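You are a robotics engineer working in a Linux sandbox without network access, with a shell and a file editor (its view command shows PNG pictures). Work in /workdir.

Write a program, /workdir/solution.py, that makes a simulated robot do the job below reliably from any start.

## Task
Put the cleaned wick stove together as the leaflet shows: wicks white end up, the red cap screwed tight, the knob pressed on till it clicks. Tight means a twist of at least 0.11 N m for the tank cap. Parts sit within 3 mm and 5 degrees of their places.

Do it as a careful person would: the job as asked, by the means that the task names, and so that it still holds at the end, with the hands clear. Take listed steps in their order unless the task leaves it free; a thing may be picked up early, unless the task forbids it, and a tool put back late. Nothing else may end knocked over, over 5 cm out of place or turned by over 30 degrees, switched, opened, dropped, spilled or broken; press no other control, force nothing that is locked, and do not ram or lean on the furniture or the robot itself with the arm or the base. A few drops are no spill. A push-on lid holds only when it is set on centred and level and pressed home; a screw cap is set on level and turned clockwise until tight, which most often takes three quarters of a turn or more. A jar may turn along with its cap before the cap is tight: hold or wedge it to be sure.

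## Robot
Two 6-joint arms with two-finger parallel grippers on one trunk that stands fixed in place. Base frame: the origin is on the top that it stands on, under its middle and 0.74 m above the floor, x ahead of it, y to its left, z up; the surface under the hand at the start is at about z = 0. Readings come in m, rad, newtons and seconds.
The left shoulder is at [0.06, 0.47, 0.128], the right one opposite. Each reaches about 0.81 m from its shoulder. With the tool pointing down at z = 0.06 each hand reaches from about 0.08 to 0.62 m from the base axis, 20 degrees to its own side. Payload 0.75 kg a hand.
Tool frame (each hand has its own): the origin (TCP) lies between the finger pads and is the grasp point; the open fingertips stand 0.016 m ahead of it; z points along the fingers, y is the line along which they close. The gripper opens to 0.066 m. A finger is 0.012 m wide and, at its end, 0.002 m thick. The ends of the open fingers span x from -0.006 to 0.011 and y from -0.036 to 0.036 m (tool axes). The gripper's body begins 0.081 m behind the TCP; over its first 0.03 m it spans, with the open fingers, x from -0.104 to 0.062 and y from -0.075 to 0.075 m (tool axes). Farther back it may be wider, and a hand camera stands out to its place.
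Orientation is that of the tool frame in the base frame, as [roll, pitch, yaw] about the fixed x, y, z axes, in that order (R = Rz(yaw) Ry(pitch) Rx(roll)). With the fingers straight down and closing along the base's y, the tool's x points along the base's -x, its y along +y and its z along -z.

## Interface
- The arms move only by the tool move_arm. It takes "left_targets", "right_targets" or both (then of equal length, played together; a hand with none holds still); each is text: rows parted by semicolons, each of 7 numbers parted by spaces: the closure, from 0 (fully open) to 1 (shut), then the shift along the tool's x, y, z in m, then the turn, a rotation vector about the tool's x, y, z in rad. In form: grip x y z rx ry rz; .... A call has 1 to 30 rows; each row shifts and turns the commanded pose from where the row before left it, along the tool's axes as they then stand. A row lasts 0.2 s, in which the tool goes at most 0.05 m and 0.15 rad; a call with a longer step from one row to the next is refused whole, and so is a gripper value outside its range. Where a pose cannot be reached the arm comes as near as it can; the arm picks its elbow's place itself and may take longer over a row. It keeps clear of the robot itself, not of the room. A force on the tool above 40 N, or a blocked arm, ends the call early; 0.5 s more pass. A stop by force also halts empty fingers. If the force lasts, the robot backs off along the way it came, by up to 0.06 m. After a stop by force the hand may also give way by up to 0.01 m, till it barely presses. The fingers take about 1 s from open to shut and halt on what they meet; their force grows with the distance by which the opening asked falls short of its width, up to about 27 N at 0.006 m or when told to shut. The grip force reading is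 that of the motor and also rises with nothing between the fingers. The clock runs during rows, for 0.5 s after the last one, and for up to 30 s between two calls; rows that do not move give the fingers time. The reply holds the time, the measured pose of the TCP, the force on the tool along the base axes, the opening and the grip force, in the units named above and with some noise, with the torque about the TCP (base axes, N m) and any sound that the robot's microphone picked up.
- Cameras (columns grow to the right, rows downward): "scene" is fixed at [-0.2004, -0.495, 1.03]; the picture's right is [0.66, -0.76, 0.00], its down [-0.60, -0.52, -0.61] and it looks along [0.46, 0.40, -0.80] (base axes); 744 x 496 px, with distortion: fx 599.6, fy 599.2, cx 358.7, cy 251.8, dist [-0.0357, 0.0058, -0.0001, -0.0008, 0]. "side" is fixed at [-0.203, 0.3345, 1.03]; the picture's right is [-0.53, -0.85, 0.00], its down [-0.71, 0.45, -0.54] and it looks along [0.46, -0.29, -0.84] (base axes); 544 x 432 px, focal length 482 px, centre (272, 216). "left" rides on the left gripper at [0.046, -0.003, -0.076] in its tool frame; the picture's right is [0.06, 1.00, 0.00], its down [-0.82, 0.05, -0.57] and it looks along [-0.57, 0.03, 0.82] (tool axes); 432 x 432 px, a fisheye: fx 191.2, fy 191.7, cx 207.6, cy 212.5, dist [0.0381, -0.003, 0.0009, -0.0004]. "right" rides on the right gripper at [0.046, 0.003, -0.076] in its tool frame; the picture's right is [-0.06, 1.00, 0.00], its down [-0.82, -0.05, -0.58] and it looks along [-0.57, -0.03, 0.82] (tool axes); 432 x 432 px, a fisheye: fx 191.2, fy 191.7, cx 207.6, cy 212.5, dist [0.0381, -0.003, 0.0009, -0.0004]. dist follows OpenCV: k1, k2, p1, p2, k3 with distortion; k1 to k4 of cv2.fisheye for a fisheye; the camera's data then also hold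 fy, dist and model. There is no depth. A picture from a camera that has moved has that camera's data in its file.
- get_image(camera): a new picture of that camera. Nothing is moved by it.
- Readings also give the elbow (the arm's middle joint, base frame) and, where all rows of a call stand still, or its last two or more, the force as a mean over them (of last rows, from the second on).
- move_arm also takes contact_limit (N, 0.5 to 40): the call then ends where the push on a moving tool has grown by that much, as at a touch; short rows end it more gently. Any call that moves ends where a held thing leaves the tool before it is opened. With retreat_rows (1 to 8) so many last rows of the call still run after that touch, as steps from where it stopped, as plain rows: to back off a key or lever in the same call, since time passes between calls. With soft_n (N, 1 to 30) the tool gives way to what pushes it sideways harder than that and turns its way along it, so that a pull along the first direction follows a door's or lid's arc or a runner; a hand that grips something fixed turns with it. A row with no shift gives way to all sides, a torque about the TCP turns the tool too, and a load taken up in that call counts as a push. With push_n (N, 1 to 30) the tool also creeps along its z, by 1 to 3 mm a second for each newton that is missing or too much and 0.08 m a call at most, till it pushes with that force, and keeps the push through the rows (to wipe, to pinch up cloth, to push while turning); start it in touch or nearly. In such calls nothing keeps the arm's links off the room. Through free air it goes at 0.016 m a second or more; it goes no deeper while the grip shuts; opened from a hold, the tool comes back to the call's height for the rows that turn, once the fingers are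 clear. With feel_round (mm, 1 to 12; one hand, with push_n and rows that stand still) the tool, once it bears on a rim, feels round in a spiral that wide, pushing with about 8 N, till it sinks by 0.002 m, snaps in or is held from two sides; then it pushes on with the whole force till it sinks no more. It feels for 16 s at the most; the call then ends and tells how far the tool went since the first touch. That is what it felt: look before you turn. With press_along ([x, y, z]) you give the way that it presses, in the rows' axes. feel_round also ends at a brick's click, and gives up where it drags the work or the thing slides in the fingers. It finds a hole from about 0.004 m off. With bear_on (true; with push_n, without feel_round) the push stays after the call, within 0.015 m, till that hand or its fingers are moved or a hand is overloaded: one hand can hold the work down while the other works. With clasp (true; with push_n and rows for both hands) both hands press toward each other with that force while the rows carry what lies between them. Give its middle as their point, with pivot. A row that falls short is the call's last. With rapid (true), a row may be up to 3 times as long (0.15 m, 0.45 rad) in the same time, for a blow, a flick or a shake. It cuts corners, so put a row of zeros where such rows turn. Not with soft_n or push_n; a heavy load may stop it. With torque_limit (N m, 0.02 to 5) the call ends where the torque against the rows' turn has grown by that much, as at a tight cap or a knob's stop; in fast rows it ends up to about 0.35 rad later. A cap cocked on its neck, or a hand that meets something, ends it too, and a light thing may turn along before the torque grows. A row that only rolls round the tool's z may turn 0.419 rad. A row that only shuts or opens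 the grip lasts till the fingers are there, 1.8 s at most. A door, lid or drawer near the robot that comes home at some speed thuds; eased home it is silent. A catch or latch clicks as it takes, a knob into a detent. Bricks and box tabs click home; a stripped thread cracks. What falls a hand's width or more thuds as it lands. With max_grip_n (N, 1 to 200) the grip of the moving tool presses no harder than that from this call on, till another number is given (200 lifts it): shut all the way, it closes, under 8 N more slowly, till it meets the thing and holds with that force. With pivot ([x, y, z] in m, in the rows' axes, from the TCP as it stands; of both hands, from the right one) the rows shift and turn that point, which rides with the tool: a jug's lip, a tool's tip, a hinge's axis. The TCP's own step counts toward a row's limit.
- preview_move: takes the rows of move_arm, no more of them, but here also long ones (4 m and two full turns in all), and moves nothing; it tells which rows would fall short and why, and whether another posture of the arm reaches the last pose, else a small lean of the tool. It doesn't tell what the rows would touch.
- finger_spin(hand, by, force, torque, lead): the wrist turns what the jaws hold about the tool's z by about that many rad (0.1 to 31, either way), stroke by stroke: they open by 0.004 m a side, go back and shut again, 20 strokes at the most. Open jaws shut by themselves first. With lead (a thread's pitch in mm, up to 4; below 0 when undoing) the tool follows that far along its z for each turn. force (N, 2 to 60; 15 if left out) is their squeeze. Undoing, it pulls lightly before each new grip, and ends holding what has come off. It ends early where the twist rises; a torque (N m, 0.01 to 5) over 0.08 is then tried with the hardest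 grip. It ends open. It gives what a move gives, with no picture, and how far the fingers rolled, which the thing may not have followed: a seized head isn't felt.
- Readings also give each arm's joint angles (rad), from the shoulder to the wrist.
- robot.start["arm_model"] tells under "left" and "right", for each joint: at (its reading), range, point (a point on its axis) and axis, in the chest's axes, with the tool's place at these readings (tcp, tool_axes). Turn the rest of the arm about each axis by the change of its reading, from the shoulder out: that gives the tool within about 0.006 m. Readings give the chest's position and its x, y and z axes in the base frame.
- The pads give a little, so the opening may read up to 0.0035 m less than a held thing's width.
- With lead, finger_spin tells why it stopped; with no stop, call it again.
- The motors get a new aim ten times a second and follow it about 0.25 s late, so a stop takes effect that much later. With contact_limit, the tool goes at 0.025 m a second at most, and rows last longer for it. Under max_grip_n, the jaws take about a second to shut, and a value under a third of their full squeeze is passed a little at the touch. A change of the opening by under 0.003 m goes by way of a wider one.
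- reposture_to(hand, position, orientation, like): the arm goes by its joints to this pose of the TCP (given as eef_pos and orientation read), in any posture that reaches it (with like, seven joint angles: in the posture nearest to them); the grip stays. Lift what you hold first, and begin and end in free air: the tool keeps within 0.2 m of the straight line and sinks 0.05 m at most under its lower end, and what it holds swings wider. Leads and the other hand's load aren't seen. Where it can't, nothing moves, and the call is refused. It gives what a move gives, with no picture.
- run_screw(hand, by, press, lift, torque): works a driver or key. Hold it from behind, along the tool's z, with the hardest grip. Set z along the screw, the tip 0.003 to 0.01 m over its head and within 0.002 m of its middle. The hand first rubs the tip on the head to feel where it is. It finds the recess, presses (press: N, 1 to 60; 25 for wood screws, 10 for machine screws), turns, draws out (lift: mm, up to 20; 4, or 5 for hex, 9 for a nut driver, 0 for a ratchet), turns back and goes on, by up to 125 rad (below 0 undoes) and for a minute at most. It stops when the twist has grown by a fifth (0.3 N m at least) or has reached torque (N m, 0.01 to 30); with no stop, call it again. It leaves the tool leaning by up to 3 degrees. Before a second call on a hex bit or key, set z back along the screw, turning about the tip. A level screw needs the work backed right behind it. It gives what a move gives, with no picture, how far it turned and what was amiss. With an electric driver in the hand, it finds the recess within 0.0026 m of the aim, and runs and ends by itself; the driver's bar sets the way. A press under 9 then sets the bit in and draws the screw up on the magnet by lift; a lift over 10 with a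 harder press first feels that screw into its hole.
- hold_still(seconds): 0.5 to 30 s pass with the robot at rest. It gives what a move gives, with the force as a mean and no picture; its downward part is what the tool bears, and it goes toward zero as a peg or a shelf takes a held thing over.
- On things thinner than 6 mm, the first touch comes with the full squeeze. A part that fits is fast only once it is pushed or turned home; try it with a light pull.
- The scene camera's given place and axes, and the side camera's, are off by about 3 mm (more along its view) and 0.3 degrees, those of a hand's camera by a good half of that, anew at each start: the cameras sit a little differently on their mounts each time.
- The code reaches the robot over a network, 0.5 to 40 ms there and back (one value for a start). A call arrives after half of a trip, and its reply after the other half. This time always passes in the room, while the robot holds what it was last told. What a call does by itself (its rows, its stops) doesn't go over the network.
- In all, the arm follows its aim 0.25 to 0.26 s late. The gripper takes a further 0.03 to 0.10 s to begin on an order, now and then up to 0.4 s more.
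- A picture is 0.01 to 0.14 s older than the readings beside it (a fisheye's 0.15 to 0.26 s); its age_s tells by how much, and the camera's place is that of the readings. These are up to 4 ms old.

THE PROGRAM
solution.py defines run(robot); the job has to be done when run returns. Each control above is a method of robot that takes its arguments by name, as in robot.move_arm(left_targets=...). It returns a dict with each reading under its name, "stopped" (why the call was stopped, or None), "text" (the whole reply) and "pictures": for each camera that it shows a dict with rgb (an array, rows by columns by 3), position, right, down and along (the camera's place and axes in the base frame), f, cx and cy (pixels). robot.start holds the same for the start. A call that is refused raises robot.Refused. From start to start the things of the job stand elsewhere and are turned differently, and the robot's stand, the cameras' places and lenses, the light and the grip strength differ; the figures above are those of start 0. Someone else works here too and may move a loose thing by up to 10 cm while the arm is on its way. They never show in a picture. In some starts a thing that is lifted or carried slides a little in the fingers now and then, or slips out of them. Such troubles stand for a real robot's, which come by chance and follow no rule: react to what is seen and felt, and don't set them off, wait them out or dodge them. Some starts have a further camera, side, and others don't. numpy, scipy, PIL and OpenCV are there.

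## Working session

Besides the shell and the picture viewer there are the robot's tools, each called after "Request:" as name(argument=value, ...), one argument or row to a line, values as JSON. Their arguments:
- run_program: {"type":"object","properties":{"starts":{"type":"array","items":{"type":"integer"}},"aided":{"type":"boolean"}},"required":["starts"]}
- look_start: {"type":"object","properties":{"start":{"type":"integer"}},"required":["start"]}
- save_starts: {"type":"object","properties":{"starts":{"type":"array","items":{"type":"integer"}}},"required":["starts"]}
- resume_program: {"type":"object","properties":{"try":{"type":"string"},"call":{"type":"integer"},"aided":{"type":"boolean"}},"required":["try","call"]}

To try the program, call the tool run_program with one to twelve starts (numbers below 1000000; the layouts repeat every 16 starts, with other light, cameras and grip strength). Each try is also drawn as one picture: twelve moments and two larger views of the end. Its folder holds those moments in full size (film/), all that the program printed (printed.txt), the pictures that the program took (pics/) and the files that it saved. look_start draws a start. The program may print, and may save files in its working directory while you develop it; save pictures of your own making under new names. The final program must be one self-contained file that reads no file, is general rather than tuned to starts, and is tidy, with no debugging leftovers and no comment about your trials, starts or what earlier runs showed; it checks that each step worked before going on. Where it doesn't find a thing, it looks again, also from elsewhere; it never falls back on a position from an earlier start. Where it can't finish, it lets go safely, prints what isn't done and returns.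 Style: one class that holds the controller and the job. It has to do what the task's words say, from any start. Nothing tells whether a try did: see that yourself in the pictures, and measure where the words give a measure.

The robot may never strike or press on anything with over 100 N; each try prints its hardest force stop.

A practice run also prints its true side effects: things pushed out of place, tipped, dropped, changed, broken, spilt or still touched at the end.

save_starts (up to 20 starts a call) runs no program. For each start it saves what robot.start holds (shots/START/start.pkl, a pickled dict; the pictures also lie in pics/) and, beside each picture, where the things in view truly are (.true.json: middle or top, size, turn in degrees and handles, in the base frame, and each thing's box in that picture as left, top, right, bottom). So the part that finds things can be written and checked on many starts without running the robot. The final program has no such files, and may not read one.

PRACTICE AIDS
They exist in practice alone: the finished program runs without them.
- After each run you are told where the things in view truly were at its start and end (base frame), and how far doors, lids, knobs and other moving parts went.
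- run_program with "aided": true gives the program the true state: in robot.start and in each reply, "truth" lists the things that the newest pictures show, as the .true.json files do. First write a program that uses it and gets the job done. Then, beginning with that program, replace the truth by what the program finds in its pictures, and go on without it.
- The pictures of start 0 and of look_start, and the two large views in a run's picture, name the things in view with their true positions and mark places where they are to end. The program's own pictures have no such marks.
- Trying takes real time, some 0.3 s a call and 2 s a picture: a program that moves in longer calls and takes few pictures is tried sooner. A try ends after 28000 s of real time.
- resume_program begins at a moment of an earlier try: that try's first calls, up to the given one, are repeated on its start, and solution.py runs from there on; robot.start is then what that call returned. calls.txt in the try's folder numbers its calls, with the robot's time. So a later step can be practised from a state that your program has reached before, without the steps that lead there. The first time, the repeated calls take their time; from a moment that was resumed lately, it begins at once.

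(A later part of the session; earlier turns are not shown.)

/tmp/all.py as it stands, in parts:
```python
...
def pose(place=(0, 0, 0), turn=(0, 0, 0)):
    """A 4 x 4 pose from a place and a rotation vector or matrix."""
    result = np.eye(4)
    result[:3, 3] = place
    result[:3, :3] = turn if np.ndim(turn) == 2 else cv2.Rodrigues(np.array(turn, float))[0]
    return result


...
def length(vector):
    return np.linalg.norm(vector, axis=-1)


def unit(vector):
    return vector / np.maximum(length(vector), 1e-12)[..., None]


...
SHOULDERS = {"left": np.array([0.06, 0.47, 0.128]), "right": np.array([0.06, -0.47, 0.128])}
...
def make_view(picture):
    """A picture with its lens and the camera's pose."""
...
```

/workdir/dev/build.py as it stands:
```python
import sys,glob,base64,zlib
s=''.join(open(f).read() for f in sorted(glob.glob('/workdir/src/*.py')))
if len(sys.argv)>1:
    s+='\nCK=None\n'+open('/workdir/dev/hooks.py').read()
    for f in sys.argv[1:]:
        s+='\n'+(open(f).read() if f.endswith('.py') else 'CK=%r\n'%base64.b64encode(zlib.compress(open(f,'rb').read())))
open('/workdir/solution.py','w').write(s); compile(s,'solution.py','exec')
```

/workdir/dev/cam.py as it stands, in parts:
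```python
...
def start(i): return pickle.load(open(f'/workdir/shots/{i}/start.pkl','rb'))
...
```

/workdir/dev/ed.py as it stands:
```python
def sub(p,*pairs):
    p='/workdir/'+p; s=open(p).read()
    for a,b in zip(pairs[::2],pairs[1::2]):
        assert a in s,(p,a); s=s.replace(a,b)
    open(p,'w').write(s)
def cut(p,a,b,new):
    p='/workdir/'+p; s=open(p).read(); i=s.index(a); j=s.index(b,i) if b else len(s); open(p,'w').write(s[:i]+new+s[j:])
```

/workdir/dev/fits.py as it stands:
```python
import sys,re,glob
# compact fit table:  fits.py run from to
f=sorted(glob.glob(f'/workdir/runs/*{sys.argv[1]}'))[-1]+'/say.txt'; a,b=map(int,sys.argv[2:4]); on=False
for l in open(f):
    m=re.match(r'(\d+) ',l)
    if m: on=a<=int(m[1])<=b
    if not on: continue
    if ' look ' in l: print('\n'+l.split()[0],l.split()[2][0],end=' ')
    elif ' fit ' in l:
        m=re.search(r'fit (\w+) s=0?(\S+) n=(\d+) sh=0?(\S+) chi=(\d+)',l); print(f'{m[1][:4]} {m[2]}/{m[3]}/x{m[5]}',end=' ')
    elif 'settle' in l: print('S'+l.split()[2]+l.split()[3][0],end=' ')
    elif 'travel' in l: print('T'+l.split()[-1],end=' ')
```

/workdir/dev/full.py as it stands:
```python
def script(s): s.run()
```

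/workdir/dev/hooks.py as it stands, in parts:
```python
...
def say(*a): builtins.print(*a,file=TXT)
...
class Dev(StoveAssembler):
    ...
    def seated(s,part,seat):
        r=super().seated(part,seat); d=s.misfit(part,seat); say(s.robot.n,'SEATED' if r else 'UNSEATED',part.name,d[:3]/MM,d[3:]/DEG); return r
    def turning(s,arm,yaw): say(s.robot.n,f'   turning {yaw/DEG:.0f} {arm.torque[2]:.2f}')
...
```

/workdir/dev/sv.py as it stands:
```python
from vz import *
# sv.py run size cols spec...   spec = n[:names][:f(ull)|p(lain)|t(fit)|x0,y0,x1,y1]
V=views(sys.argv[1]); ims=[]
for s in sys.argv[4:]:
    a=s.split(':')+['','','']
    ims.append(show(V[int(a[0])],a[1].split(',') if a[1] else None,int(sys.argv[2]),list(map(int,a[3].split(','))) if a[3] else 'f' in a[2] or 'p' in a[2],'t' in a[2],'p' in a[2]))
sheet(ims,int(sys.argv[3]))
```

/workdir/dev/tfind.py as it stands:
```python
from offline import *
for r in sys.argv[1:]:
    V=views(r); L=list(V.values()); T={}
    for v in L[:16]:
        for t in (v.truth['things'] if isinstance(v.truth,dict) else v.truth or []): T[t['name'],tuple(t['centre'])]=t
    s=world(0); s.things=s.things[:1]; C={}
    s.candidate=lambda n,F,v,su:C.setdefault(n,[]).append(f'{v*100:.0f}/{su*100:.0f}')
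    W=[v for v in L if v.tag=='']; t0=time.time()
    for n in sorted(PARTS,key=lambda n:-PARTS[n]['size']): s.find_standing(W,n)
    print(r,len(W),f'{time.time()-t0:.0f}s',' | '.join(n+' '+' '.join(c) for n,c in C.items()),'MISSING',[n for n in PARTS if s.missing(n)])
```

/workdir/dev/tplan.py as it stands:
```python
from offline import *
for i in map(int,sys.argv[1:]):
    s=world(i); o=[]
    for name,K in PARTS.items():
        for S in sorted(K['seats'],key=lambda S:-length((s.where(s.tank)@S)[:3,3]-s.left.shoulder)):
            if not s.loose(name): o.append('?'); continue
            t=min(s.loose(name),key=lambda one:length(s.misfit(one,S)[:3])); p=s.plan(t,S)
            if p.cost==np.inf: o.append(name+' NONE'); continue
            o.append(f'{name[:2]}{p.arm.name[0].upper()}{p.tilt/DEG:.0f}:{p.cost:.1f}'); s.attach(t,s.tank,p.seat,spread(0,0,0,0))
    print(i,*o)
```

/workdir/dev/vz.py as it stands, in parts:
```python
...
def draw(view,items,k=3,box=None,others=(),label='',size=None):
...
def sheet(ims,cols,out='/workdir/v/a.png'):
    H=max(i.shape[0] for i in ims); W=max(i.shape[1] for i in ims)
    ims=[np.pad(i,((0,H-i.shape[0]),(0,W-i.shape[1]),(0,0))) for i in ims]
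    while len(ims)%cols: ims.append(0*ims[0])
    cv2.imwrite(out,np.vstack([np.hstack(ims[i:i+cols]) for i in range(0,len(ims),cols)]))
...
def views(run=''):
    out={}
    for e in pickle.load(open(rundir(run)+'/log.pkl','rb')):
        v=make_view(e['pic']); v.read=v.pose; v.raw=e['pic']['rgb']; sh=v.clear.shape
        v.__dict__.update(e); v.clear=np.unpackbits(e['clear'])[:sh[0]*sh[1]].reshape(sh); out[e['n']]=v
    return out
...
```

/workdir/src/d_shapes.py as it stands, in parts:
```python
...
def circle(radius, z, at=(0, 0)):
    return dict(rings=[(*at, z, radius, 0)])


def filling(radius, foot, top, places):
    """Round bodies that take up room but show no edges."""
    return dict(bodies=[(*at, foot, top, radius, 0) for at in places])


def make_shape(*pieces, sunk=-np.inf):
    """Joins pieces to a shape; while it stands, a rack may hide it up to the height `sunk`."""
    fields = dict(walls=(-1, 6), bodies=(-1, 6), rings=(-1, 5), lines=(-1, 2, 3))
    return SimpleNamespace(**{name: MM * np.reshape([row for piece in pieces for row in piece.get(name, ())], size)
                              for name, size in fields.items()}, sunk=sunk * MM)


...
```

```bash
cd /workdir && cat > dev/ev.py <<'E'
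import sys,re,glob
# compact event list per run:  ev.py runprefix
for d in sorted(glob.glob(f'/workdir/runs/{sys.argv[1]}*'),key=lambda d:int(d.split('start')[1])):
    o=[]; last=None
    try: L=open(d+'/say.txt').read().split('\n')
    except OSError: print(d,'no log'); continue
    for l in L:
        w=l.split(); e=None
        if 'UNSEATED' in l or 'MISHAP' in l or 'NOTE' in l: e=l[:110]
        elif 'SEATED' in l: o.append(w[2][:2])
        elif 'REFUSED' in l: e=w[0]+' REF'
        elif '>>' in l and 'heard: snap' not in l and 'torque grew' not in l: e=w[0]+' '+re.sub(r'; the commanded pose.*one|approached as far as the arm can|None|move_arm','',' '.join(w[2:]))[:130]
        elif 'inhand' in l:
            v=list(map(float,re.findall(r'-?\d+\.\d+',l)))[2:]
            if (max(map(abs,v[:3]))>4 or max(map(abs,v[3:]))>6) and (not last or last[0]!=w[2] or max(abs(a-b) for a,b in zip(v,last[1]))>3): e=f'{w[0]} slid {w[2]} '+','.join(f'{x:.0f}' for x in v); last=(w[2],v)
        elif 'worst' in l and float(w[-1])>.4: e=f'{w[0]} worst {w[-1]}'
        if e and not (o and o[-1].split()[1:3]==f'[{e}]'.split()[1:3] and 'slid' not in e and 'NOTE' not in e): o.append(f'[{e}]')
    print(d.split('/')[-1],' '.join(o)[:int(sys.argv[2]) if len(sys.argv)>2 else 900])
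E
python3 dev/build.py dev/full.py
```

```text
(no output)
```

Request:
run_program(
  starts=[1,4,5,6,7,8,9,10],
  aided=true,
)

```text
start 1: the program ran to its end; ended at 486 s after 349 calls; force stops 1, the hardest at 57 N; side effects: burner ring is still touched; picture: runs/015_start1/film.png
truly, at the start (base frame, m): fuel strainer middle [0.222, 0.455, 0.009], turned 112.0 degrees; burner ring middle [0.236, -0.471, 0.024], turned -88.0 degrees; stove wick middle [0.263, 0.367, 0.038], turned -90.0 degrees; stove wick middle [0.263, 0.332, 0.038], turned -90.0 degrees; stove wick middle [0.263, 0.297, 0.038], turned -90.0 degrees; stove wick middle [0.263, 0.262, 0.038], turned -90.0 degrees; stove wick middle [0.263, 0.227, 0.038], turned -90.0 degrees; stove wick middle [0.263, 0.192, 0.038], turned -90.0 degrees; stove wick middle [0.263, 0.157, 0.038], turned -90.0 degrees; stove wick middle [0.263, 0.122, 0.038], turned -90.0 degrees; inner sleeve middle [0.134, -0.161, 0.035], turned 99.0 degrees; middle sleeve middle [0.424, -0.488, 0.047], turned -88.0 degrees; outer sleeve middle [0.408, -0.332, 0.054], turned -88.0 degrees; flame spreader middle [0.188, -0.308, 0.018], turned -88.0 degrees; pot stand middle [0.413, 0.245, 0.02], turned -90.0 degrees; tank cap middle [0.222, 0.247, 0.013], turned -18.0 degrees
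truly, at the end (base frame, m): fuel strainer middle [0.238, -0.113, 0.073], turned -85.0 degrees; burner ring middle [0.232, -0.469, 0.065], turned -87.0 degrees; stove wick middle [0.263, 0.367, 0.038], turned -90.0 degrees; stove wick middle [0.263, 0.332, 0.038], turned -90.0 degrees; stove wick middle [0.263, 0.297, 0.038], turned -90.0 degrees; stove wick middle [0.263, 0.262, 0.038], turned -90.0 degrees; stove wick middle [0.263, 0.227, 0.038], turned -90.0 degrees; stove wick middle [0.263, 0.192, 0.038], turned -90.0 degrees; stove wick middle [0.263, 0.157, 0.038], turned -90.0 degrees; stove wick middle [0.263, 0.122, 0.038], turned -90.0 degrees; inner sleeve middle [0.134, -0.161, 0.035], turned 99.0 degrees; middle sleeve middle [0.424, -0.488, 0.047], turned -88.0 degrees; outer sleeve middle [0.409, -0.332, 0.054], turned -88.0 degrees; flame spreader middle [0.188, -0.308, 0.018], turned -88.0 degrees; pot stand middle [0.413, 0.245, 0.02], turned -90.0 degrees; tank cap middle [0.238, -0.113, 0.08], turned -93.0 degrees
Not done: no ring was found.

start 4: the program ran to its end; ended at 819 s after 681 calls; force stops 0; side effects: none; picture: runs/015_start4/film.png
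truly, at the start (base frame, m): fuel strainer middle [0.305, 0.418, 0.009], turned -130.0 degrees; burner ring middle [0.251, -0.485, 0.024], turned -94.0 degrees; stove wick middle [0.263, 0.367, 0.038], turned -90.0 degrees; stove wick middle [0.263, 0.332, 0.038], turned -90.0 degrees; stove wick middle [0.263, 0.297, 0.038], turned -90.0 degrees; stove wick middle [0.263, 0.262, 0.038], turned -90.0 degrees; stove wick middle [0.263, 0.227, 0.038], turned -90.0 degrees; stove wick middle [0.263, 0.192, 0.038], turned -90.0 degrees; stove wick middle [0.263, 0.157, 0.038], turned -90.0 degrees; stove wick middle [0.263, 0.122, 0.038], turned -90.0 degrees; inner sleeve middle [0.122, -0.088, 0.035], turned -165.0 degrees; middle sleeve middle [0.436, -0.521, 0.047], turned -94.0 degrees; outer sleeve middle [0.436, -0.364, 0.054], turned -94.0 degrees; flame spreader middle [0.219, -0.319, 0.018], turned -94.0 degrees; pot stand middle [0.413, 0.245, 0.02], turned -90.0 degrees; tank cap middle [0.21, 0.245, 0.013], turned -90.0 degrees
truly, at the end (base frame, m): fuel strainer middle [0.238, -0.113, 0.073], turned 105.0 degrees; burner ring middle [0.336, -0.075, 0.128], turned -45.0 degrees; stove wick middle [0.267, 0.384, 0.038], turned -88.0 degrees; stove wick middle [0.291, -0.057, 0.114], turned -120.0 degrees; stove wick middle [0.354, -0.031, 0.114], turned -108.0 degrees; stove wick middle [0.29, -0.094, 0.114], turned -93.0 degrees; stove wick middle [0.379, -0.057, 0.114], turned -92.0 degrees; stove wick middle [0.316, -0.119, 0.114], turned -77.0 degrees; stove wick middle [0.379, -0.093, 0.114], turned -77.0 degrees; stove wick middle [0.353, -0.12, 0.114], turned -77.0 degrees; inner sleeve middle [0.122, -0.088, 0.035], turned -165.0 degrees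; middle sleeve middle [0.436, -0.521, 0.047], turned -94.0 degrees; outer sleeve middle [0.436, -0.364, 0.054], turned -94.0 degrees; flame spreader middle [0.219, -0.319, 0.018], turned -94.0 degrees; pot stand middle [0.413, 0.256, 0.02], turned -92.0 degrees; tank cap middle [0.238, -0.113, 0.08], turned -136.0 degrees
Not done: no wick was found.

start 5: the program ran to its end; ended at 1088 s after 928 calls; force stops 0; side effects: none; picture: runs/015_start5/film.png
truly, at the start (base frame, m): fuel strainer middle [0.31, 0.454, 0.009], turned -127.0 degrees; burner ring middle [0.271, -0.459, 0.024], turned -90.0 degrees; stove wick middle [0.263, 0.367, 0.038], turned -90.0 degrees; stove wick middle [0.263, 0.332, 0.038], turned -90.0 degrees; stove wick middle [0.263, 0.297, 0.038], turned -90.0 degrees; stove wick middle [0.263, 0.262, 0.038], turned -90.0 degrees; stove wick middle [0.263, 0.227, 0.038], turned -90.0 degrees; stove wick middle [0.263, 0.192, 0.038], turned -90.0 degrees; stove wick middle [0.263, 0.157, 0.038], turned -90.0 degrees; stove wick middle [0.263, 0.122, 0.038], turned -90.0 degrees; inner sleeve middle [0.135, -0.03, 0.035], turned 135.0 degrees; middle sleeve middle [0.458, -0.481, 0.047], turned -90.0 degrees; outer sleeve middle [0.447, -0.325, 0.054], turned -90.0 degrees; flame spreader middle [0.128, -0.208, 0.014], turned 163.0 degrees; pot stand middle [0.413, 0.245, 0.02], turned -90.0 degrees; tank cap middle [0.21, 0.245, 0.013], turned -90.0 degrees
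truly, at the end (base frame, m): fuel strainer middle [0.238, -0.115, 0.073], turned 142.0 degrees; burner ring middle [0.336, -0.075, 0.128], turned -89.0 degrees; stove wick middle [0.316, -0.032, 0.114], turned 180.0 degrees; stove wick middle [0.29, -0.058, 0.114], turned -119.0 degrees; stove wick middle [0.352, -0.031, 0.114], turned -105.0 degrees; stove wick middle [0.291, -0.096, 0.114], turned -89.0 degrees; stove wick middle [0.379, -0.057, 0.114], turned -89.0 degrees; stove wick middle [0.317, -0.121, 0.114], turned -75.0 degrees; inner sleeve middle [0.336, -0.075, 0.147], turned 122.0 degrees; middle sleeve middle [0.336, -0.076, 0.155], turned -60.0 degrees; outer sleeve middle [0.336, -0.076, 0.162], turned -44.0 degrees; flame spreader middle [0.336, -0.075, 0.188], turned 149.0 degrees; pot stand middle [0.344, -0.076, 0.216], turned -90.0 degrees; tank cap middle [0.238, -0.115, 0.08], turned -119.0 degrees; wick knob middle [0.237, -0.041, 0.091], turned -164.0 degrees; burner tray middle [0.355, -0.395, 0.007], turned -90.0 degrees

start 6: the program ran to its end; ended at 457 s after 317 calls; force stops 1, the hardest at 61 N; side effects: burner ring is still touched; picture: runs/015_start6/film.png
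truly, at the start (base frame, m): fuel strainer middle [0.304, 0.458, 0.009], turned -61.0 degrees; burner ring middle [0.223, -0.452, 0.024], turned -95.0 degrees; stove wick middle [0.233, 0.355, 0.038], turned -84.0 degrees; stove wick middle [0.236, 0.321, 0.038], turned -84.0 degrees; stove wick middle [0.239, 0.286, 0.038], turned -84.0 degrees; stove wick middle [0.243, 0.251, 0.038], turned -84.0 degrees; stove wick middle [0.246, 0.216, 0.038], turned -84.0 degrees; stove wick middle [0.25, 0.181, 0.038], turned -84.0 degrees; stove wick middle [0.253, 0.146, 0.038], turned -84.0 degrees; stove wick middle [0.256, 0.112, 0.038], turned -84.0 degrees; inner sleeve middle [0.12, -0.081, 0.035], turned 119.0 degrees; middle sleeve middle [0.408, -0.49, 0.047], turned -95.0 degrees; outer sleeve middle [0.409, -0.333, 0.054], turned -95.0 degrees; flame spreader middle [0.192, -0.285, 0.018], turned -95.0 degrees; pot stand middle [0.394, 0.248, 0.02], turned -84.0 degrees; tank cap middle [0.192, 0.228, 0.013], turned -84.0 degrees
truly, at the end (base frame, m): fuel strainer middle [0.239, -0.112, 0.073], turned -150.0 degrees; burner ring middle [0.22, -0.454, 0.067], turned -93.0 degrees; stove wick middle [0.233, 0.355, 0.038], turned -84.0 degrees; stove wick middle [0.236, 0.321, 0.038], turned -84.0 degrees; stove wick middle [0.239, 0.286, 0.038], turned -84.0 degrees; stove wick middle [0.243, 0.251, 0.038], turned -84.0 degrees; stove wick middle [0.246, 0.216, 0.038], turned -84.0 degrees; stove wick middle [0.25, 0.181, 0.038], turned -84.0 degrees; stove wick middle [0.253, 0.146, 0.038], turned -84.0 degrees; stove wick middle [0.256, 0.112, 0.038], turned -84.0 degrees; inner sleeve middle [0.12, -0.081, 0.035], turned 119.0 degrees; middle sleeve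 middle [0.408, -0.49, 0.047], turned -95.0 degrees; outer sleeve middle [0.409, -0.333, 0.054], turned -95.0 degrees; flame spreader middle [0.192, -0.286, 0.018], turned -95.0 degrees; pot stand middle [0.394, 0.248, 0.02], turned -84.0 degrees; tank cap middle [0.238, -0.113, 0.08], turned -129.0 degrees
Not done: no ring was found.

start 7: the program ran to its end; ended at 993 s after 866 calls; force stops 0; side effects: none; picture: runs/015_start7/film.png
truly, at the start (base frame, m): fuel strainer middle [0.36, 0.111, 0.013], turned 178.0 degrees; burner ring middle [0.247, -0.466, 0.024], turned 7.0 degrees; stove wick middle [0.244, 0.364, 0.038], turned -87.0 degrees; stove wick middle [0.246, 0.329, 0.038], turned -87.0 degrees; stove wick middle [0.248, 0.294, 0.038], turned -87.0 degrees; stove wick middle [0.25, 0.259, 0.038], turned -87.0 degrees; stove wick middle [0.252, 0.224, 0.038], turned -87.0 degrees; stove wick middle [0.253, 0.189, 0.038], turned -87.0 degrees; stove wick middle [0.255, 0.154, 0.038], turned -87.0 degrees; stove wick middle [0.257, 0.12, 0.038], turned -87.0 degrees; inner sleeve middle [0.106, -0.196, 0.035], turned 86.0 degrees; middle sleeve middle [0.439, -0.502, 0.047], turned -89.0 degrees; outer sleeve middle [0.426, -0.346, 0.054], turned -89.0 degrees; flame spreader middle [0.11, -0.085, 0.014], turned 7.0 degrees; pot stand middle [0.4, 0.25, 0.02], turned -87.0 degrees; tank cap middle [0.198, 0.239, 0.013], turned -87.0 degrees
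truly, at the end (base frame, m): burner ring middle [0.335, -0.075, 0.128], turned 45.0 degrees; stove wick middle [0.317, -0.031, 0.114], turned -177.0 degrees; stove wick middle [0.29, -0.056, 0.114], turned -104.0 degrees; stove wick middle [0.353, -0.031, 0.114], turned -103.0 degrees; stove wick middle [0.291, -0.093, 0.114], turned -87.0 degrees; stove wick middle [0.316, -0.119, 0.114], turned -73.0 degrees; stove wick middle [0.353, -0.12, 0.114], turned -74.0 degrees; inner sleeve middle [0.336, -0.074, 0.147], turned 71.0 degrees; middle sleeve middle [0.335, -0.074, 0.155], turned -59.0 degrees; outer sleeve middle [0.336, -0.074, 0.162], turned -44.0 degrees; flame spreader middle [0.336, -0.074, 0.188], turned -23.0 degrees; pot stand middle [0.345, -0.076, 0.216], turned -90.0 degrees; tank cap middle [0.238, -0.112, 0.08], turned -117.0 degrees; wick knob middle [0.238, -0.038, 0.091], turned -148.0 degrees; burner tray middle [0.335, -0.417, 0.007], turned -89.0 degrees; wick tray middle [0.341, 0.249, 0.014], turned -87.0 degrees

start 8: the program ran to its end; ended at 466 s after 313 calls; force stops 1, the hardest at 52 N; side effects: burner ring is still touched; picture: runs/015_start8/film.png
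truly, at the start (base frame, m): fuel strainer middle [0.28, 0.467, 0.009], turned -74.0 degrees; burner ring middle [0.229, -0.433, 0.024], turned 84.0 degrees; stove wick middle [0.263, 0.367, 0.038], turned -90.0 degrees; stove wick middle [0.263, 0.332, 0.038], turned -90.0 degrees; stove wick middle [0.263, 0.297, 0.038], turned -90.0 degrees; stove wick middle [0.263, 0.262, 0.038], turned -90.0 degrees; stove wick middle [0.263, 0.227, 0.038], turned -90.0 degrees; stove wick middle [0.263, 0.192, 0.038], turned -90.0 degrees; stove wick middle [0.263, 0.157, 0.038], turned -90.0 degrees; stove wick middle [0.263, 0.122, 0.038], turned -90.0 degrees; inner sleeve middle [0.291, -0.296, 0.039], turned -95.0 degrees; middle sleeve middle [0.414, -0.493, 0.047], turned -95.0 degrees; outer sleeve middle [0.417, -0.337, 0.054], turned -95.0 degrees; flame spreader middle [0.2, -0.289, 0.018], turned -95.0 degrees; pot stand middle [0.413, 0.245, 0.02], turned -90.0 degrees; tank cap middle [0.21, 0.245, 0.013], turned -90.0 degrees
truly, at the end (base frame, m): fuel strainer middle [0.238, -0.112, 0.073], turned -165.0 degrees; burner ring middle [0.227, -0.434, 0.065], turned 87.0 degrees; stove wick middle [0.263, 0.367, 0.038], turned -90.0 degrees; stove wick middle [0.263, 0.332, 0.038], turned -90.0 degrees; stove wick middle [0.263, 0.297, 0.038], turned -90.0 degrees; stove wick middle [0.263, 0.262, 0.038], turned -90.0 degrees; stove wick middle [0.263, 0.227, 0.038], turned -90.0 degrees; stove wick middle [0.263, 0.192, 0.038], turned -90.0 degrees; stove wick middle [0.263, 0.157, 0.038], turned -90.0 degrees; stove wick middle [0.263, 0.122, 0.038], turned -90.0 degrees; inner sleeve middle [0.292, -0.296, 0.039], turned -95.0 degrees; middle sleeve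 middle [0.415, -0.493, 0.047], turned -95.0 degrees; outer sleeve middle [0.418, -0.336, 0.054], turned -95.0 degrees; flame spreader middle [0.2, -0.289, 0.018], turned -95.0 degrees; pot stand middle [0.413, 0.245, 0.02], turned -90.0 degrees; tank cap middle [0.238, -0.112, 0.08], turned -121.0 degrees
Not done: no ring was found.

start 9: the program ran to its end; ended at 1060 s after 937 calls; force stops 0; side effects: none; picture: runs/015_start9/film.png
truly, at the start (base frame, m): fuel strainer middle [0.303, 0.46, 0.009], turned 31.0 degrees; burner ring middle [0.267, -0.49, 0.024], turned -89.0 degrees; stove wick middle [0.244, 0.361, 0.038], turned -90.0 degrees; stove wick middle [0.244, 0.326, 0.038], turned -90.0 degrees; stove wick middle [0.244, 0.291, 0.038], turned -90.0 degrees; stove wick middle [0.243, 0.256, 0.038], turned -90.0 degrees; stove wick middle [0.243, 0.221, 0.038], turned -90.0 degrees; stove wick middle [0.243, 0.186, 0.038], turned -90.0 degrees; stove wick middle [0.243, 0.151, 0.038], turned -90.0 degrees; stove wick middle [0.243, 0.116, 0.038], turned -90.0 degrees; inner sleeve middle [0.136, 0.017, 0.035], turned -81.0 degrees; middle sleeve middle [0.455, -0.508, 0.047], turned -89.0 degrees; outer sleeve middle [0.44, -0.352, 0.054], turned -89.0 degrees; flame spreader middle [0.219, -0.328, 0.018], turned -89.0 degrees; pot stand middle [0.393, 0.238, 0.02], turned -90.0 degrees; tank cap middle [0.19, 0.239, 0.013], turned -90.0 degrees
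truly, at the end (base frame, m): fuel strainer middle [0.236, -0.113, 0.073], turned -60.0 degrees; burner ring middle [0.334, -0.074, 0.128], turned -45.0 degrees; stove wick middle [0.352, -0.031, 0.114], turned -106.0 degrees; stove wick middle [0.29, -0.094, 0.114], turned -92.0 degrees; stove wick middle [0.379, -0.058, 0.114], turned -90.0 degrees; stove wick middle [0.316, -0.12, 0.114], turned -90.0 degrees; stove wick middle [0.379, -0.094, 0.114], turned -75.0 degrees; stove wick middle [0.352, -0.119, 0.114], turned -60.0 degrees; inner sleeve middle [0.335, -0.074, 0.147], turned -96.0 degrees; middle sleeve middle [0.335, -0.074, 0.155], turned -58.0 degrees; outer sleeve middle [0.335, -0.075, 0.162], turned -43.0 degrees; flame spreader middle [0.336, -0.073, 0.188], turned -73.0 degrees; pot stand middle [0.344, -0.074, 0.216], turned -90.0 degrees; tank cap middle [0.237, -0.112, 0.08], turned -135.0 degrees; wick knob middle [0.237, -0.038, 0.091], turned -165.0 degrees; burner tray middle [0.35, -0.424, 0.007], turned -89.0 degrees

start 10: the program ran to its end; ended at 860 s after 681 calls; force stops 0; side effects: none; picture: runs/015_start10/film.png
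truly, at the start (base frame, m): fuel strainer middle [0.065, 0.259, 0.009], turned 109.0 degrees; burner ring middle [0.236, -0.465, 0.024], turned -97.0 degrees; stove wick middle [0.263, 0.368, 0.038], turned -90.0 degrees; stove wick middle [0.263, 0.333, 0.038], turned -90.0 degrees; stove wick middle [0.263, 0.298, 0.038], turned -90.0 degrees; stove wick middle [0.263, 0.263, 0.038], turned -90.0 degrees; stove wick middle [0.263, 0.228, 0.038], turned -90.0 degrees; stove wick middle [0.263, 0.193, 0.038], turned -90.0 degrees; stove wick middle [0.263, 0.158, 0.038], turned -90.0 degrees; stove wick middle [0.263, 0.123, 0.038], turned -90.0 degrees; inner sleeve middle [0.258, -0.293, 0.039], turned -78.0 degrees; middle sleeve middle [0.419, -0.51, 0.047], turned -97.0 degrees; outer sleeve middle [0.427, -0.354, 0.054], turned -97.0 degrees; flame spreader middle [0.109, -0.166, 0.014], turned -24.0 degrees; pot stand middle [0.413, 0.245, 0.02], turned -90.0 degrees; tank cap middle [0.225, 0.243, 0.013], turned -84.0 degrees
truly, at the end (base frame, m): fuel strainer middle [0.238, -0.114, 0.073], turned 106.0 degrees; burner ring middle [0.335, -0.075, 0.128], turned -45.0 degrees; stove wick middle [0.29, -0.057, 0.114], turned -119.0 degrees; stove wick middle [0.353, -0.031, 0.114], turned -120.0 degrees; stove wick middle [0.291, -0.095, 0.114], turned -105.0 degrees; stove wick middle [0.379, -0.057, 0.114], turned -86.0 degrees; stove wick middle [0.317, -0.12, 0.114], turned -165.0 degrees; stove wick middle [0.298, 0.179, 0.01], turned -179.0 degrees; stove wick middle [0.379, -0.094, 0.114], turned -59.0 degrees; stove wick middle [0.354, -0.119, 0.114], turned -59.0 degrees; inner sleeve middle [0.258, -0.293, 0.039], turned -78.0 degrees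; middle sleeve middle [0.419, -0.51, 0.047], turned -97.0 degrees; outer sleeve middle [0.427, -0.354, 0.054], turned -97.0 degrees; flame spreader middle [0.109, -0.166, 0.014], turned -24.0 degrees; pot stand middle [0.411, 0.247, 0.02], turned -90.0 degrees; tank cap middle [0.238, -0.114, 0.08], turned -127.0 degrees
Not done: no wick was found.
```

```bash
cd /workdir; python3 dev/ev.py 015
```

```text
015_start1 st kn ca [293   right hand out of reach, : row 1 (row 1: the arm can't take that pose from this posture; short by 0.0 m and 0.07 rad)] [312 slid ring -3,-1,3,-3,-13,-0] [312 worst 0.57] [315 slid ring -3,-1,2,-1,-20,1] [316   right hand out of reach, : row 2 (row 2: joint 5 at its end (1 is at the shoulder); short by 0.006 m and 0.052 rad)] [318 REF] [318 MISHAP the right hand does not get to its place] [318 worst 0.71] [331  stopped in row 4 (right hand): the force on the tool passed its limit at 57 N (the readings are from after the stop)] [337 MISHAP the ring is not where it was]
015_start4 [65 MISHAP the fingers missed the strainer] st kn ca ri wi wi wi wi wi wi wi [669 MISHAP the wick is not where it was]
015_start5 st kn ca [298  stopped in row 1 (right hand): the held thing left the tool] [299 MISHAP the ring slipped out of the fingers] ri [390 UNSEATED wick [-0.6 -0.8 -3.6] [-0.2 -1.5 0.0]] wi wi wi wi wi wi wi wi in sp mi ou st
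015_start6 st kn ca [283 slid ring -3,-0,2,1,-18,-3] [283 worst 0.93] [286 slid ring -3,-0,1,2,-24,-3] [287   right hand out of reach, : row 1 (row 1: joint 5 at its end (1 is at the shoulder); short by 0.007 m and 0.07 rad)] [289 REF] [289 MISHAP the right hand does not get to its place] [289 worst 0.72] [299  stopped in row 4 (right hand): the force on the tool passed its limit at 61 N (the readings are from after the stop)] [305 MISHAP the ring is not where it was]
015_start7 st kn ca ri wi wi wi wi wi wi wi wi in sp mi ou st
015_start8 st kn ca [280 slid ring -1,-1,-1,-1,-14,-3] [280 worst 0.59] [283 slid ring -2,-0,1,1,-29,-4] [284   right hand out of reach, : row 2 (row 2: joint 5 at its end (1 is at the shoulder); short by 0.014 m and 0.122 rad)] [286 REF] [286 MISHAP the right hand does not get to its place] [286 worst 0.80] [295  stopped in row 4 (right hand): the force on the tool passed its limit at 52 N (the readings are from after the stop)] [301 MISHAP the ring is not where it was]
015_start9 st kn ca ri wi wi [470 UNSEATED wick [-1.1 -2.2 -2.3] [0.9 2.4 -0.0]] wi wi wi wi wi wi in sp mi ou st
015_start10 st [98 MISHAP the knob is not where it was] kn ca [294 worst 0.47] [306 slid ring -2,-1,2,-1,-14,-3] [306 worst 0.70] [309 slid ring -3,-1,2,-1,-21,-3] [311 REF] [326   right hand out of reach, : row 2 (row 2: joint 5 at its end (1 is at the shoulder); short by 0.008 m and 0.0 rad)] ri wi wi [444 MISHAP the left hand does not get to its place] [509 slid wick -2,-0,1,0,-9,-0] wi wi [594 slid wick 1,-0,4,2,-13,0] wi wi wi
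```

```bash
cd /workdir && grep -h "===== ring" runs/015*/say.txt | cut -c1-70; grep -E "^(29[0-9]) " runs/015_start5/say.txt | cut -c1-130; python3 dev/fits.py 015_start8 268 284; cd dev; python3 sv.py 015_start8 520 3 $(grep -E "^(27[3-9]|28[0-4]) look" ../runs/015_start8/say.txt | tail -3 | awk '{printf "%s:ring::80,20,340,280 ",$1}')
```

```text
297 ===== ring right tilt 0 cost 0.20 [244.8 -467.3 3.8]
334 ===== ring right tilt 0 cost 0.26 [245.4 -467.9 32.8]
293 ===== ring right tilt 0 cost 0.20 [239.5 -464.3 3.5]
306 ===== ring right tilt 0 cost 0.21 [253.2 -488.8 3.3]
284 ===== ring right tilt 0 cost 0.21 [271.3 -460.9 3.6]
310 ===== ring right tilt 0 cost 0.26 [271.2 -462.3 5.3]
271 ===== ring right tilt 0 cost 0.20 [221.5 -450.5 3.7]
302 ===== ring right tilt 0 cost 0.26 [221.5 -450.7 35.2]
296 ===== ring right tilt 0 cost 0.20 [248.2 -469.4 3.7]
268 ===== ring right tilt 0 cost 0.20 [233.0 -431.4 4.0]
298 ===== ring right tilt 0 cost 0.25 [233.2 -431.4 33.6]
284 ===== ring right tilt 0 cost 0.22 [277.9 -489.1 3.6]
292 look right ring t=408.2
293    settle 1 . [1.4 0.4 -0.8] [-0.1 0.1 0.2]
297 look right ring t=413.0
297    inhand ring w=12.6 s=0.22 [1.9 -0.2 0.3] [0.1 -0.2 0.3]
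297 travel right [337.7 -72.1 183.0] 30 poses 0.1s worst 0.00
298   >> move_arm stopped in row 1 (right hand): the held thing left the tool; the commanded pose is now the measured one 
299 MISHAP the ring slipped out of the fingers
299 checkpoint

268 l tank .56/599/x1 cap .55/46/x0 cap .55/46/x0 T0.00 T0.27 
272 r ring .66/485/x2 ring .66/485/x2 S0. 
276 r ring .55/526/x1 ring .55/526/x1 S0. 
280 r ring .30/427/x12 ring .62/401/x3 T0.59 
283 r tank .70/35/x1 ring .20/406/x1 ring .62/395/x2 
```

View /workdir/v/a.png

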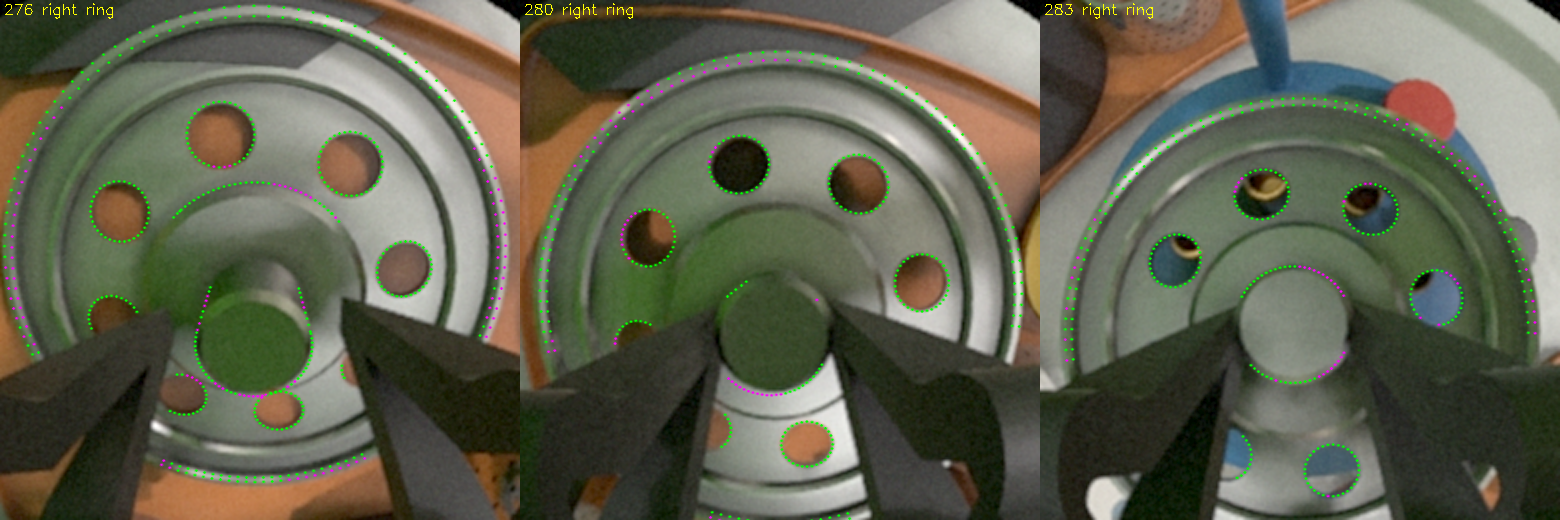

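```bash
cd /workdir/dev; cat > t.py <<'E'
from vz import *
ims=[]
def ov(v,sh,size=520):
    S=make_shape(*[circle(r,z) for r,z in ((115,0),(95,85),(80,170))],filling(1,0,1,[(0,0)]))
    v.clear[:]=1; return draw(v,[(S,pose((*sh[:2],0)))],size=size)
for i,c,h in ((3,'scene','right'),(0,'scene','left'),(0,'side','right'),(8,'scene','right'),(8,'scene','left')):
    p=pickle.load(open(f'/workdir/shots/{i}/start.pkl','rb'))['pictures'][c]; v=make_view(p); v.raw=p['rgb']; ims.append(ov(v,SHOULDERS[h]))
V=views('015_start8')
best=max([v for v in V.values() if v.name=='right'],key=lambda v:(lambda d:(unit(d)@v.pose[:3,2]>.62)/length(d))(np.array([.06,-.47,.06])-v.pose[:3,3]))
ims.append(ov(best,SHOULDERS['right']))
sheet(ims,3)
E
python3 t.py; grep -h "inhand ring" ../runs/01[45]*/say.txt | awk '{print $1,$(NF-1)}' | tr '\n' ';'
```

```text
281 -12.5;284 -17.8;289 -17.9;304 -18.0;312 -13.1;315 -20.2;321 -20.2;306 -13.7;309 -20.8;313 -20.8;324 -20.9;320 0.8;324 0.8;328 0.7;341 0.4;297 -0.2;323 -0.5;326 0.7;333 0.7;343 -2.1;283 -17.5;286 -24.4;292 -24.4;309 0.3;313 -0.1;318 -0.0;327 -0.0;280 -14.5;283 -29.2;289 -29.2;297 -1.1;301 -1.2;306 -1.1;321 -2.6;
```

View /workdir/v/a.png

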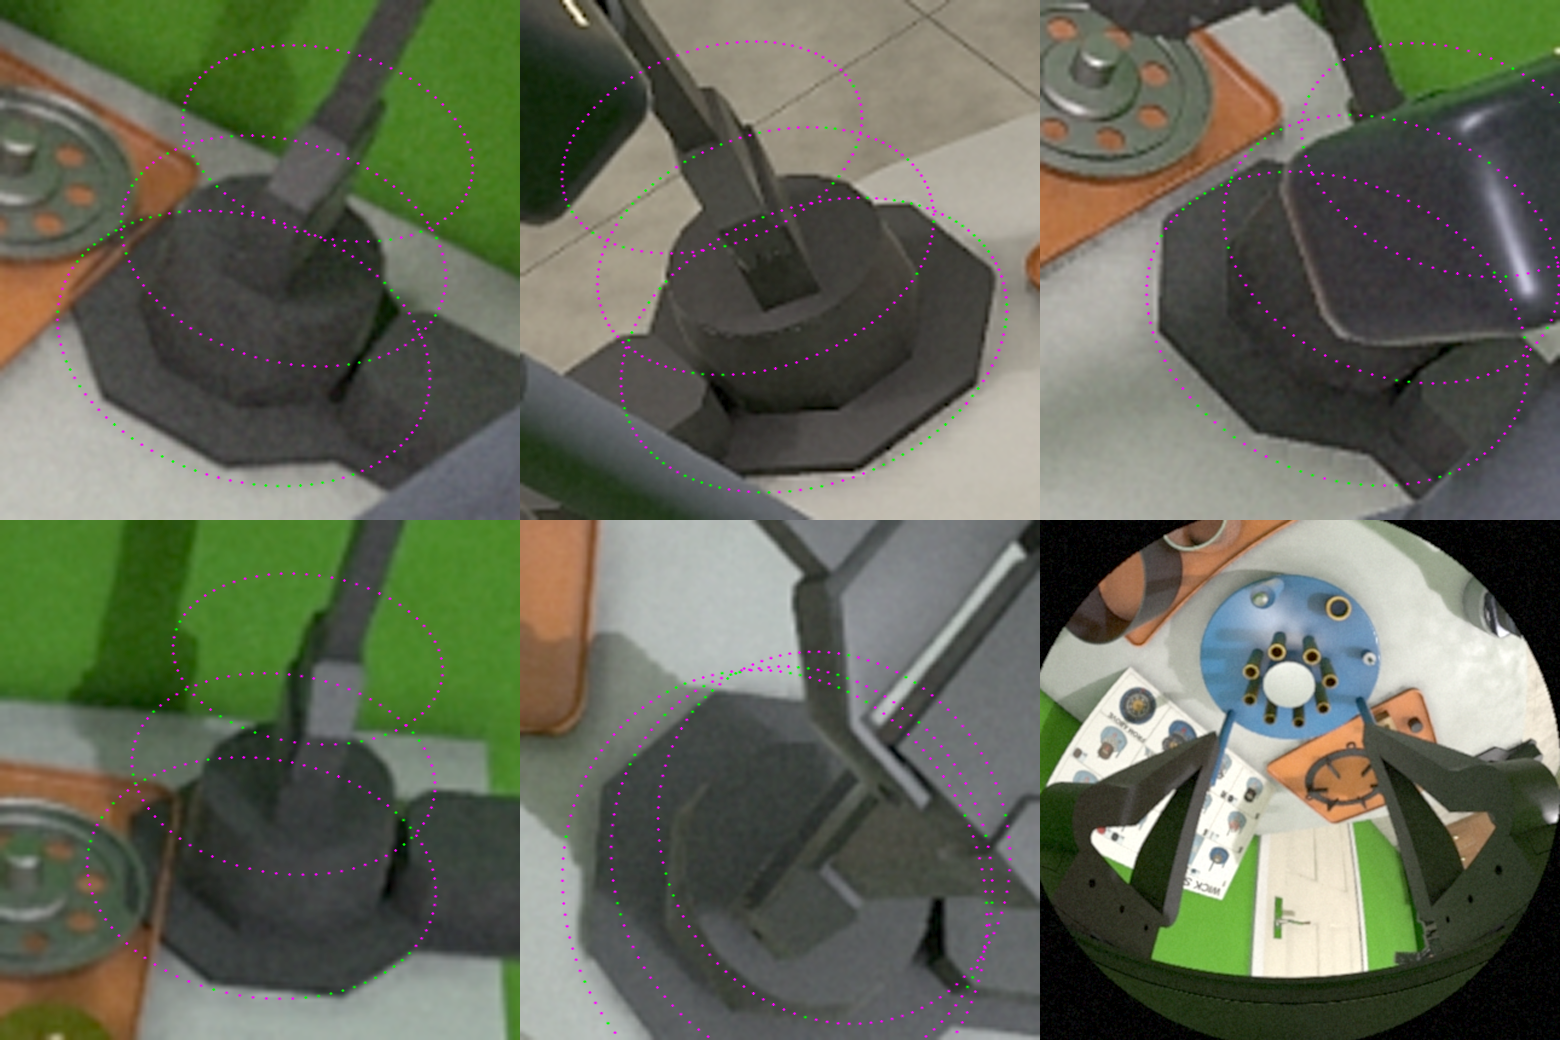

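```bash
cd /workdir && wc -l src/*.py dev/*.py
```

```text
    98 src/a_geom.py
    82 src/b_arm.py
   195 src/c_vision.py
   164 src/d_shapes.py
    78 src/e_find.py
   250 src/m_class.py
   122 src/n_plan.py
   103 src/o_survey.py
   216 src/p_job.py
    11 dev/arm1.py
    29 dev/arm2.py
    47 dev/ba.py
    30 dev/ba0.py
     9 dev/ba1.py
    29 dev/ba2.py
    23 dev/ba3.py
     7 dev/build.py
    48 dev/cam.py
     7 dev/ed.py
    18 dev/ev.py
    62 dev/exp_base.py
    24 dev/fing0.py
    27 dev/fing1.py
    12 dev/fits.py
    19 dev/fr.py
    16 dev/fr2.py
    11 dev/fr3.py
    10 dev/fr4.py
    18 dev/fr5.py
     1 dev/full.py
    78 dev/hooks.py
    19 dev/lg.py
    18 dev/mont.py
    26 dev/offline.py
    19 dev/s1.py
    10 dev/s2.py
    32 dev/s3.py
    23 dev/s_cal.py
     7 dev/sv.py
    11 dev/t.py
    10 dev/tfind.py
    10 dev/tplan.py
    53 dev/vz.py
  2082 total
```

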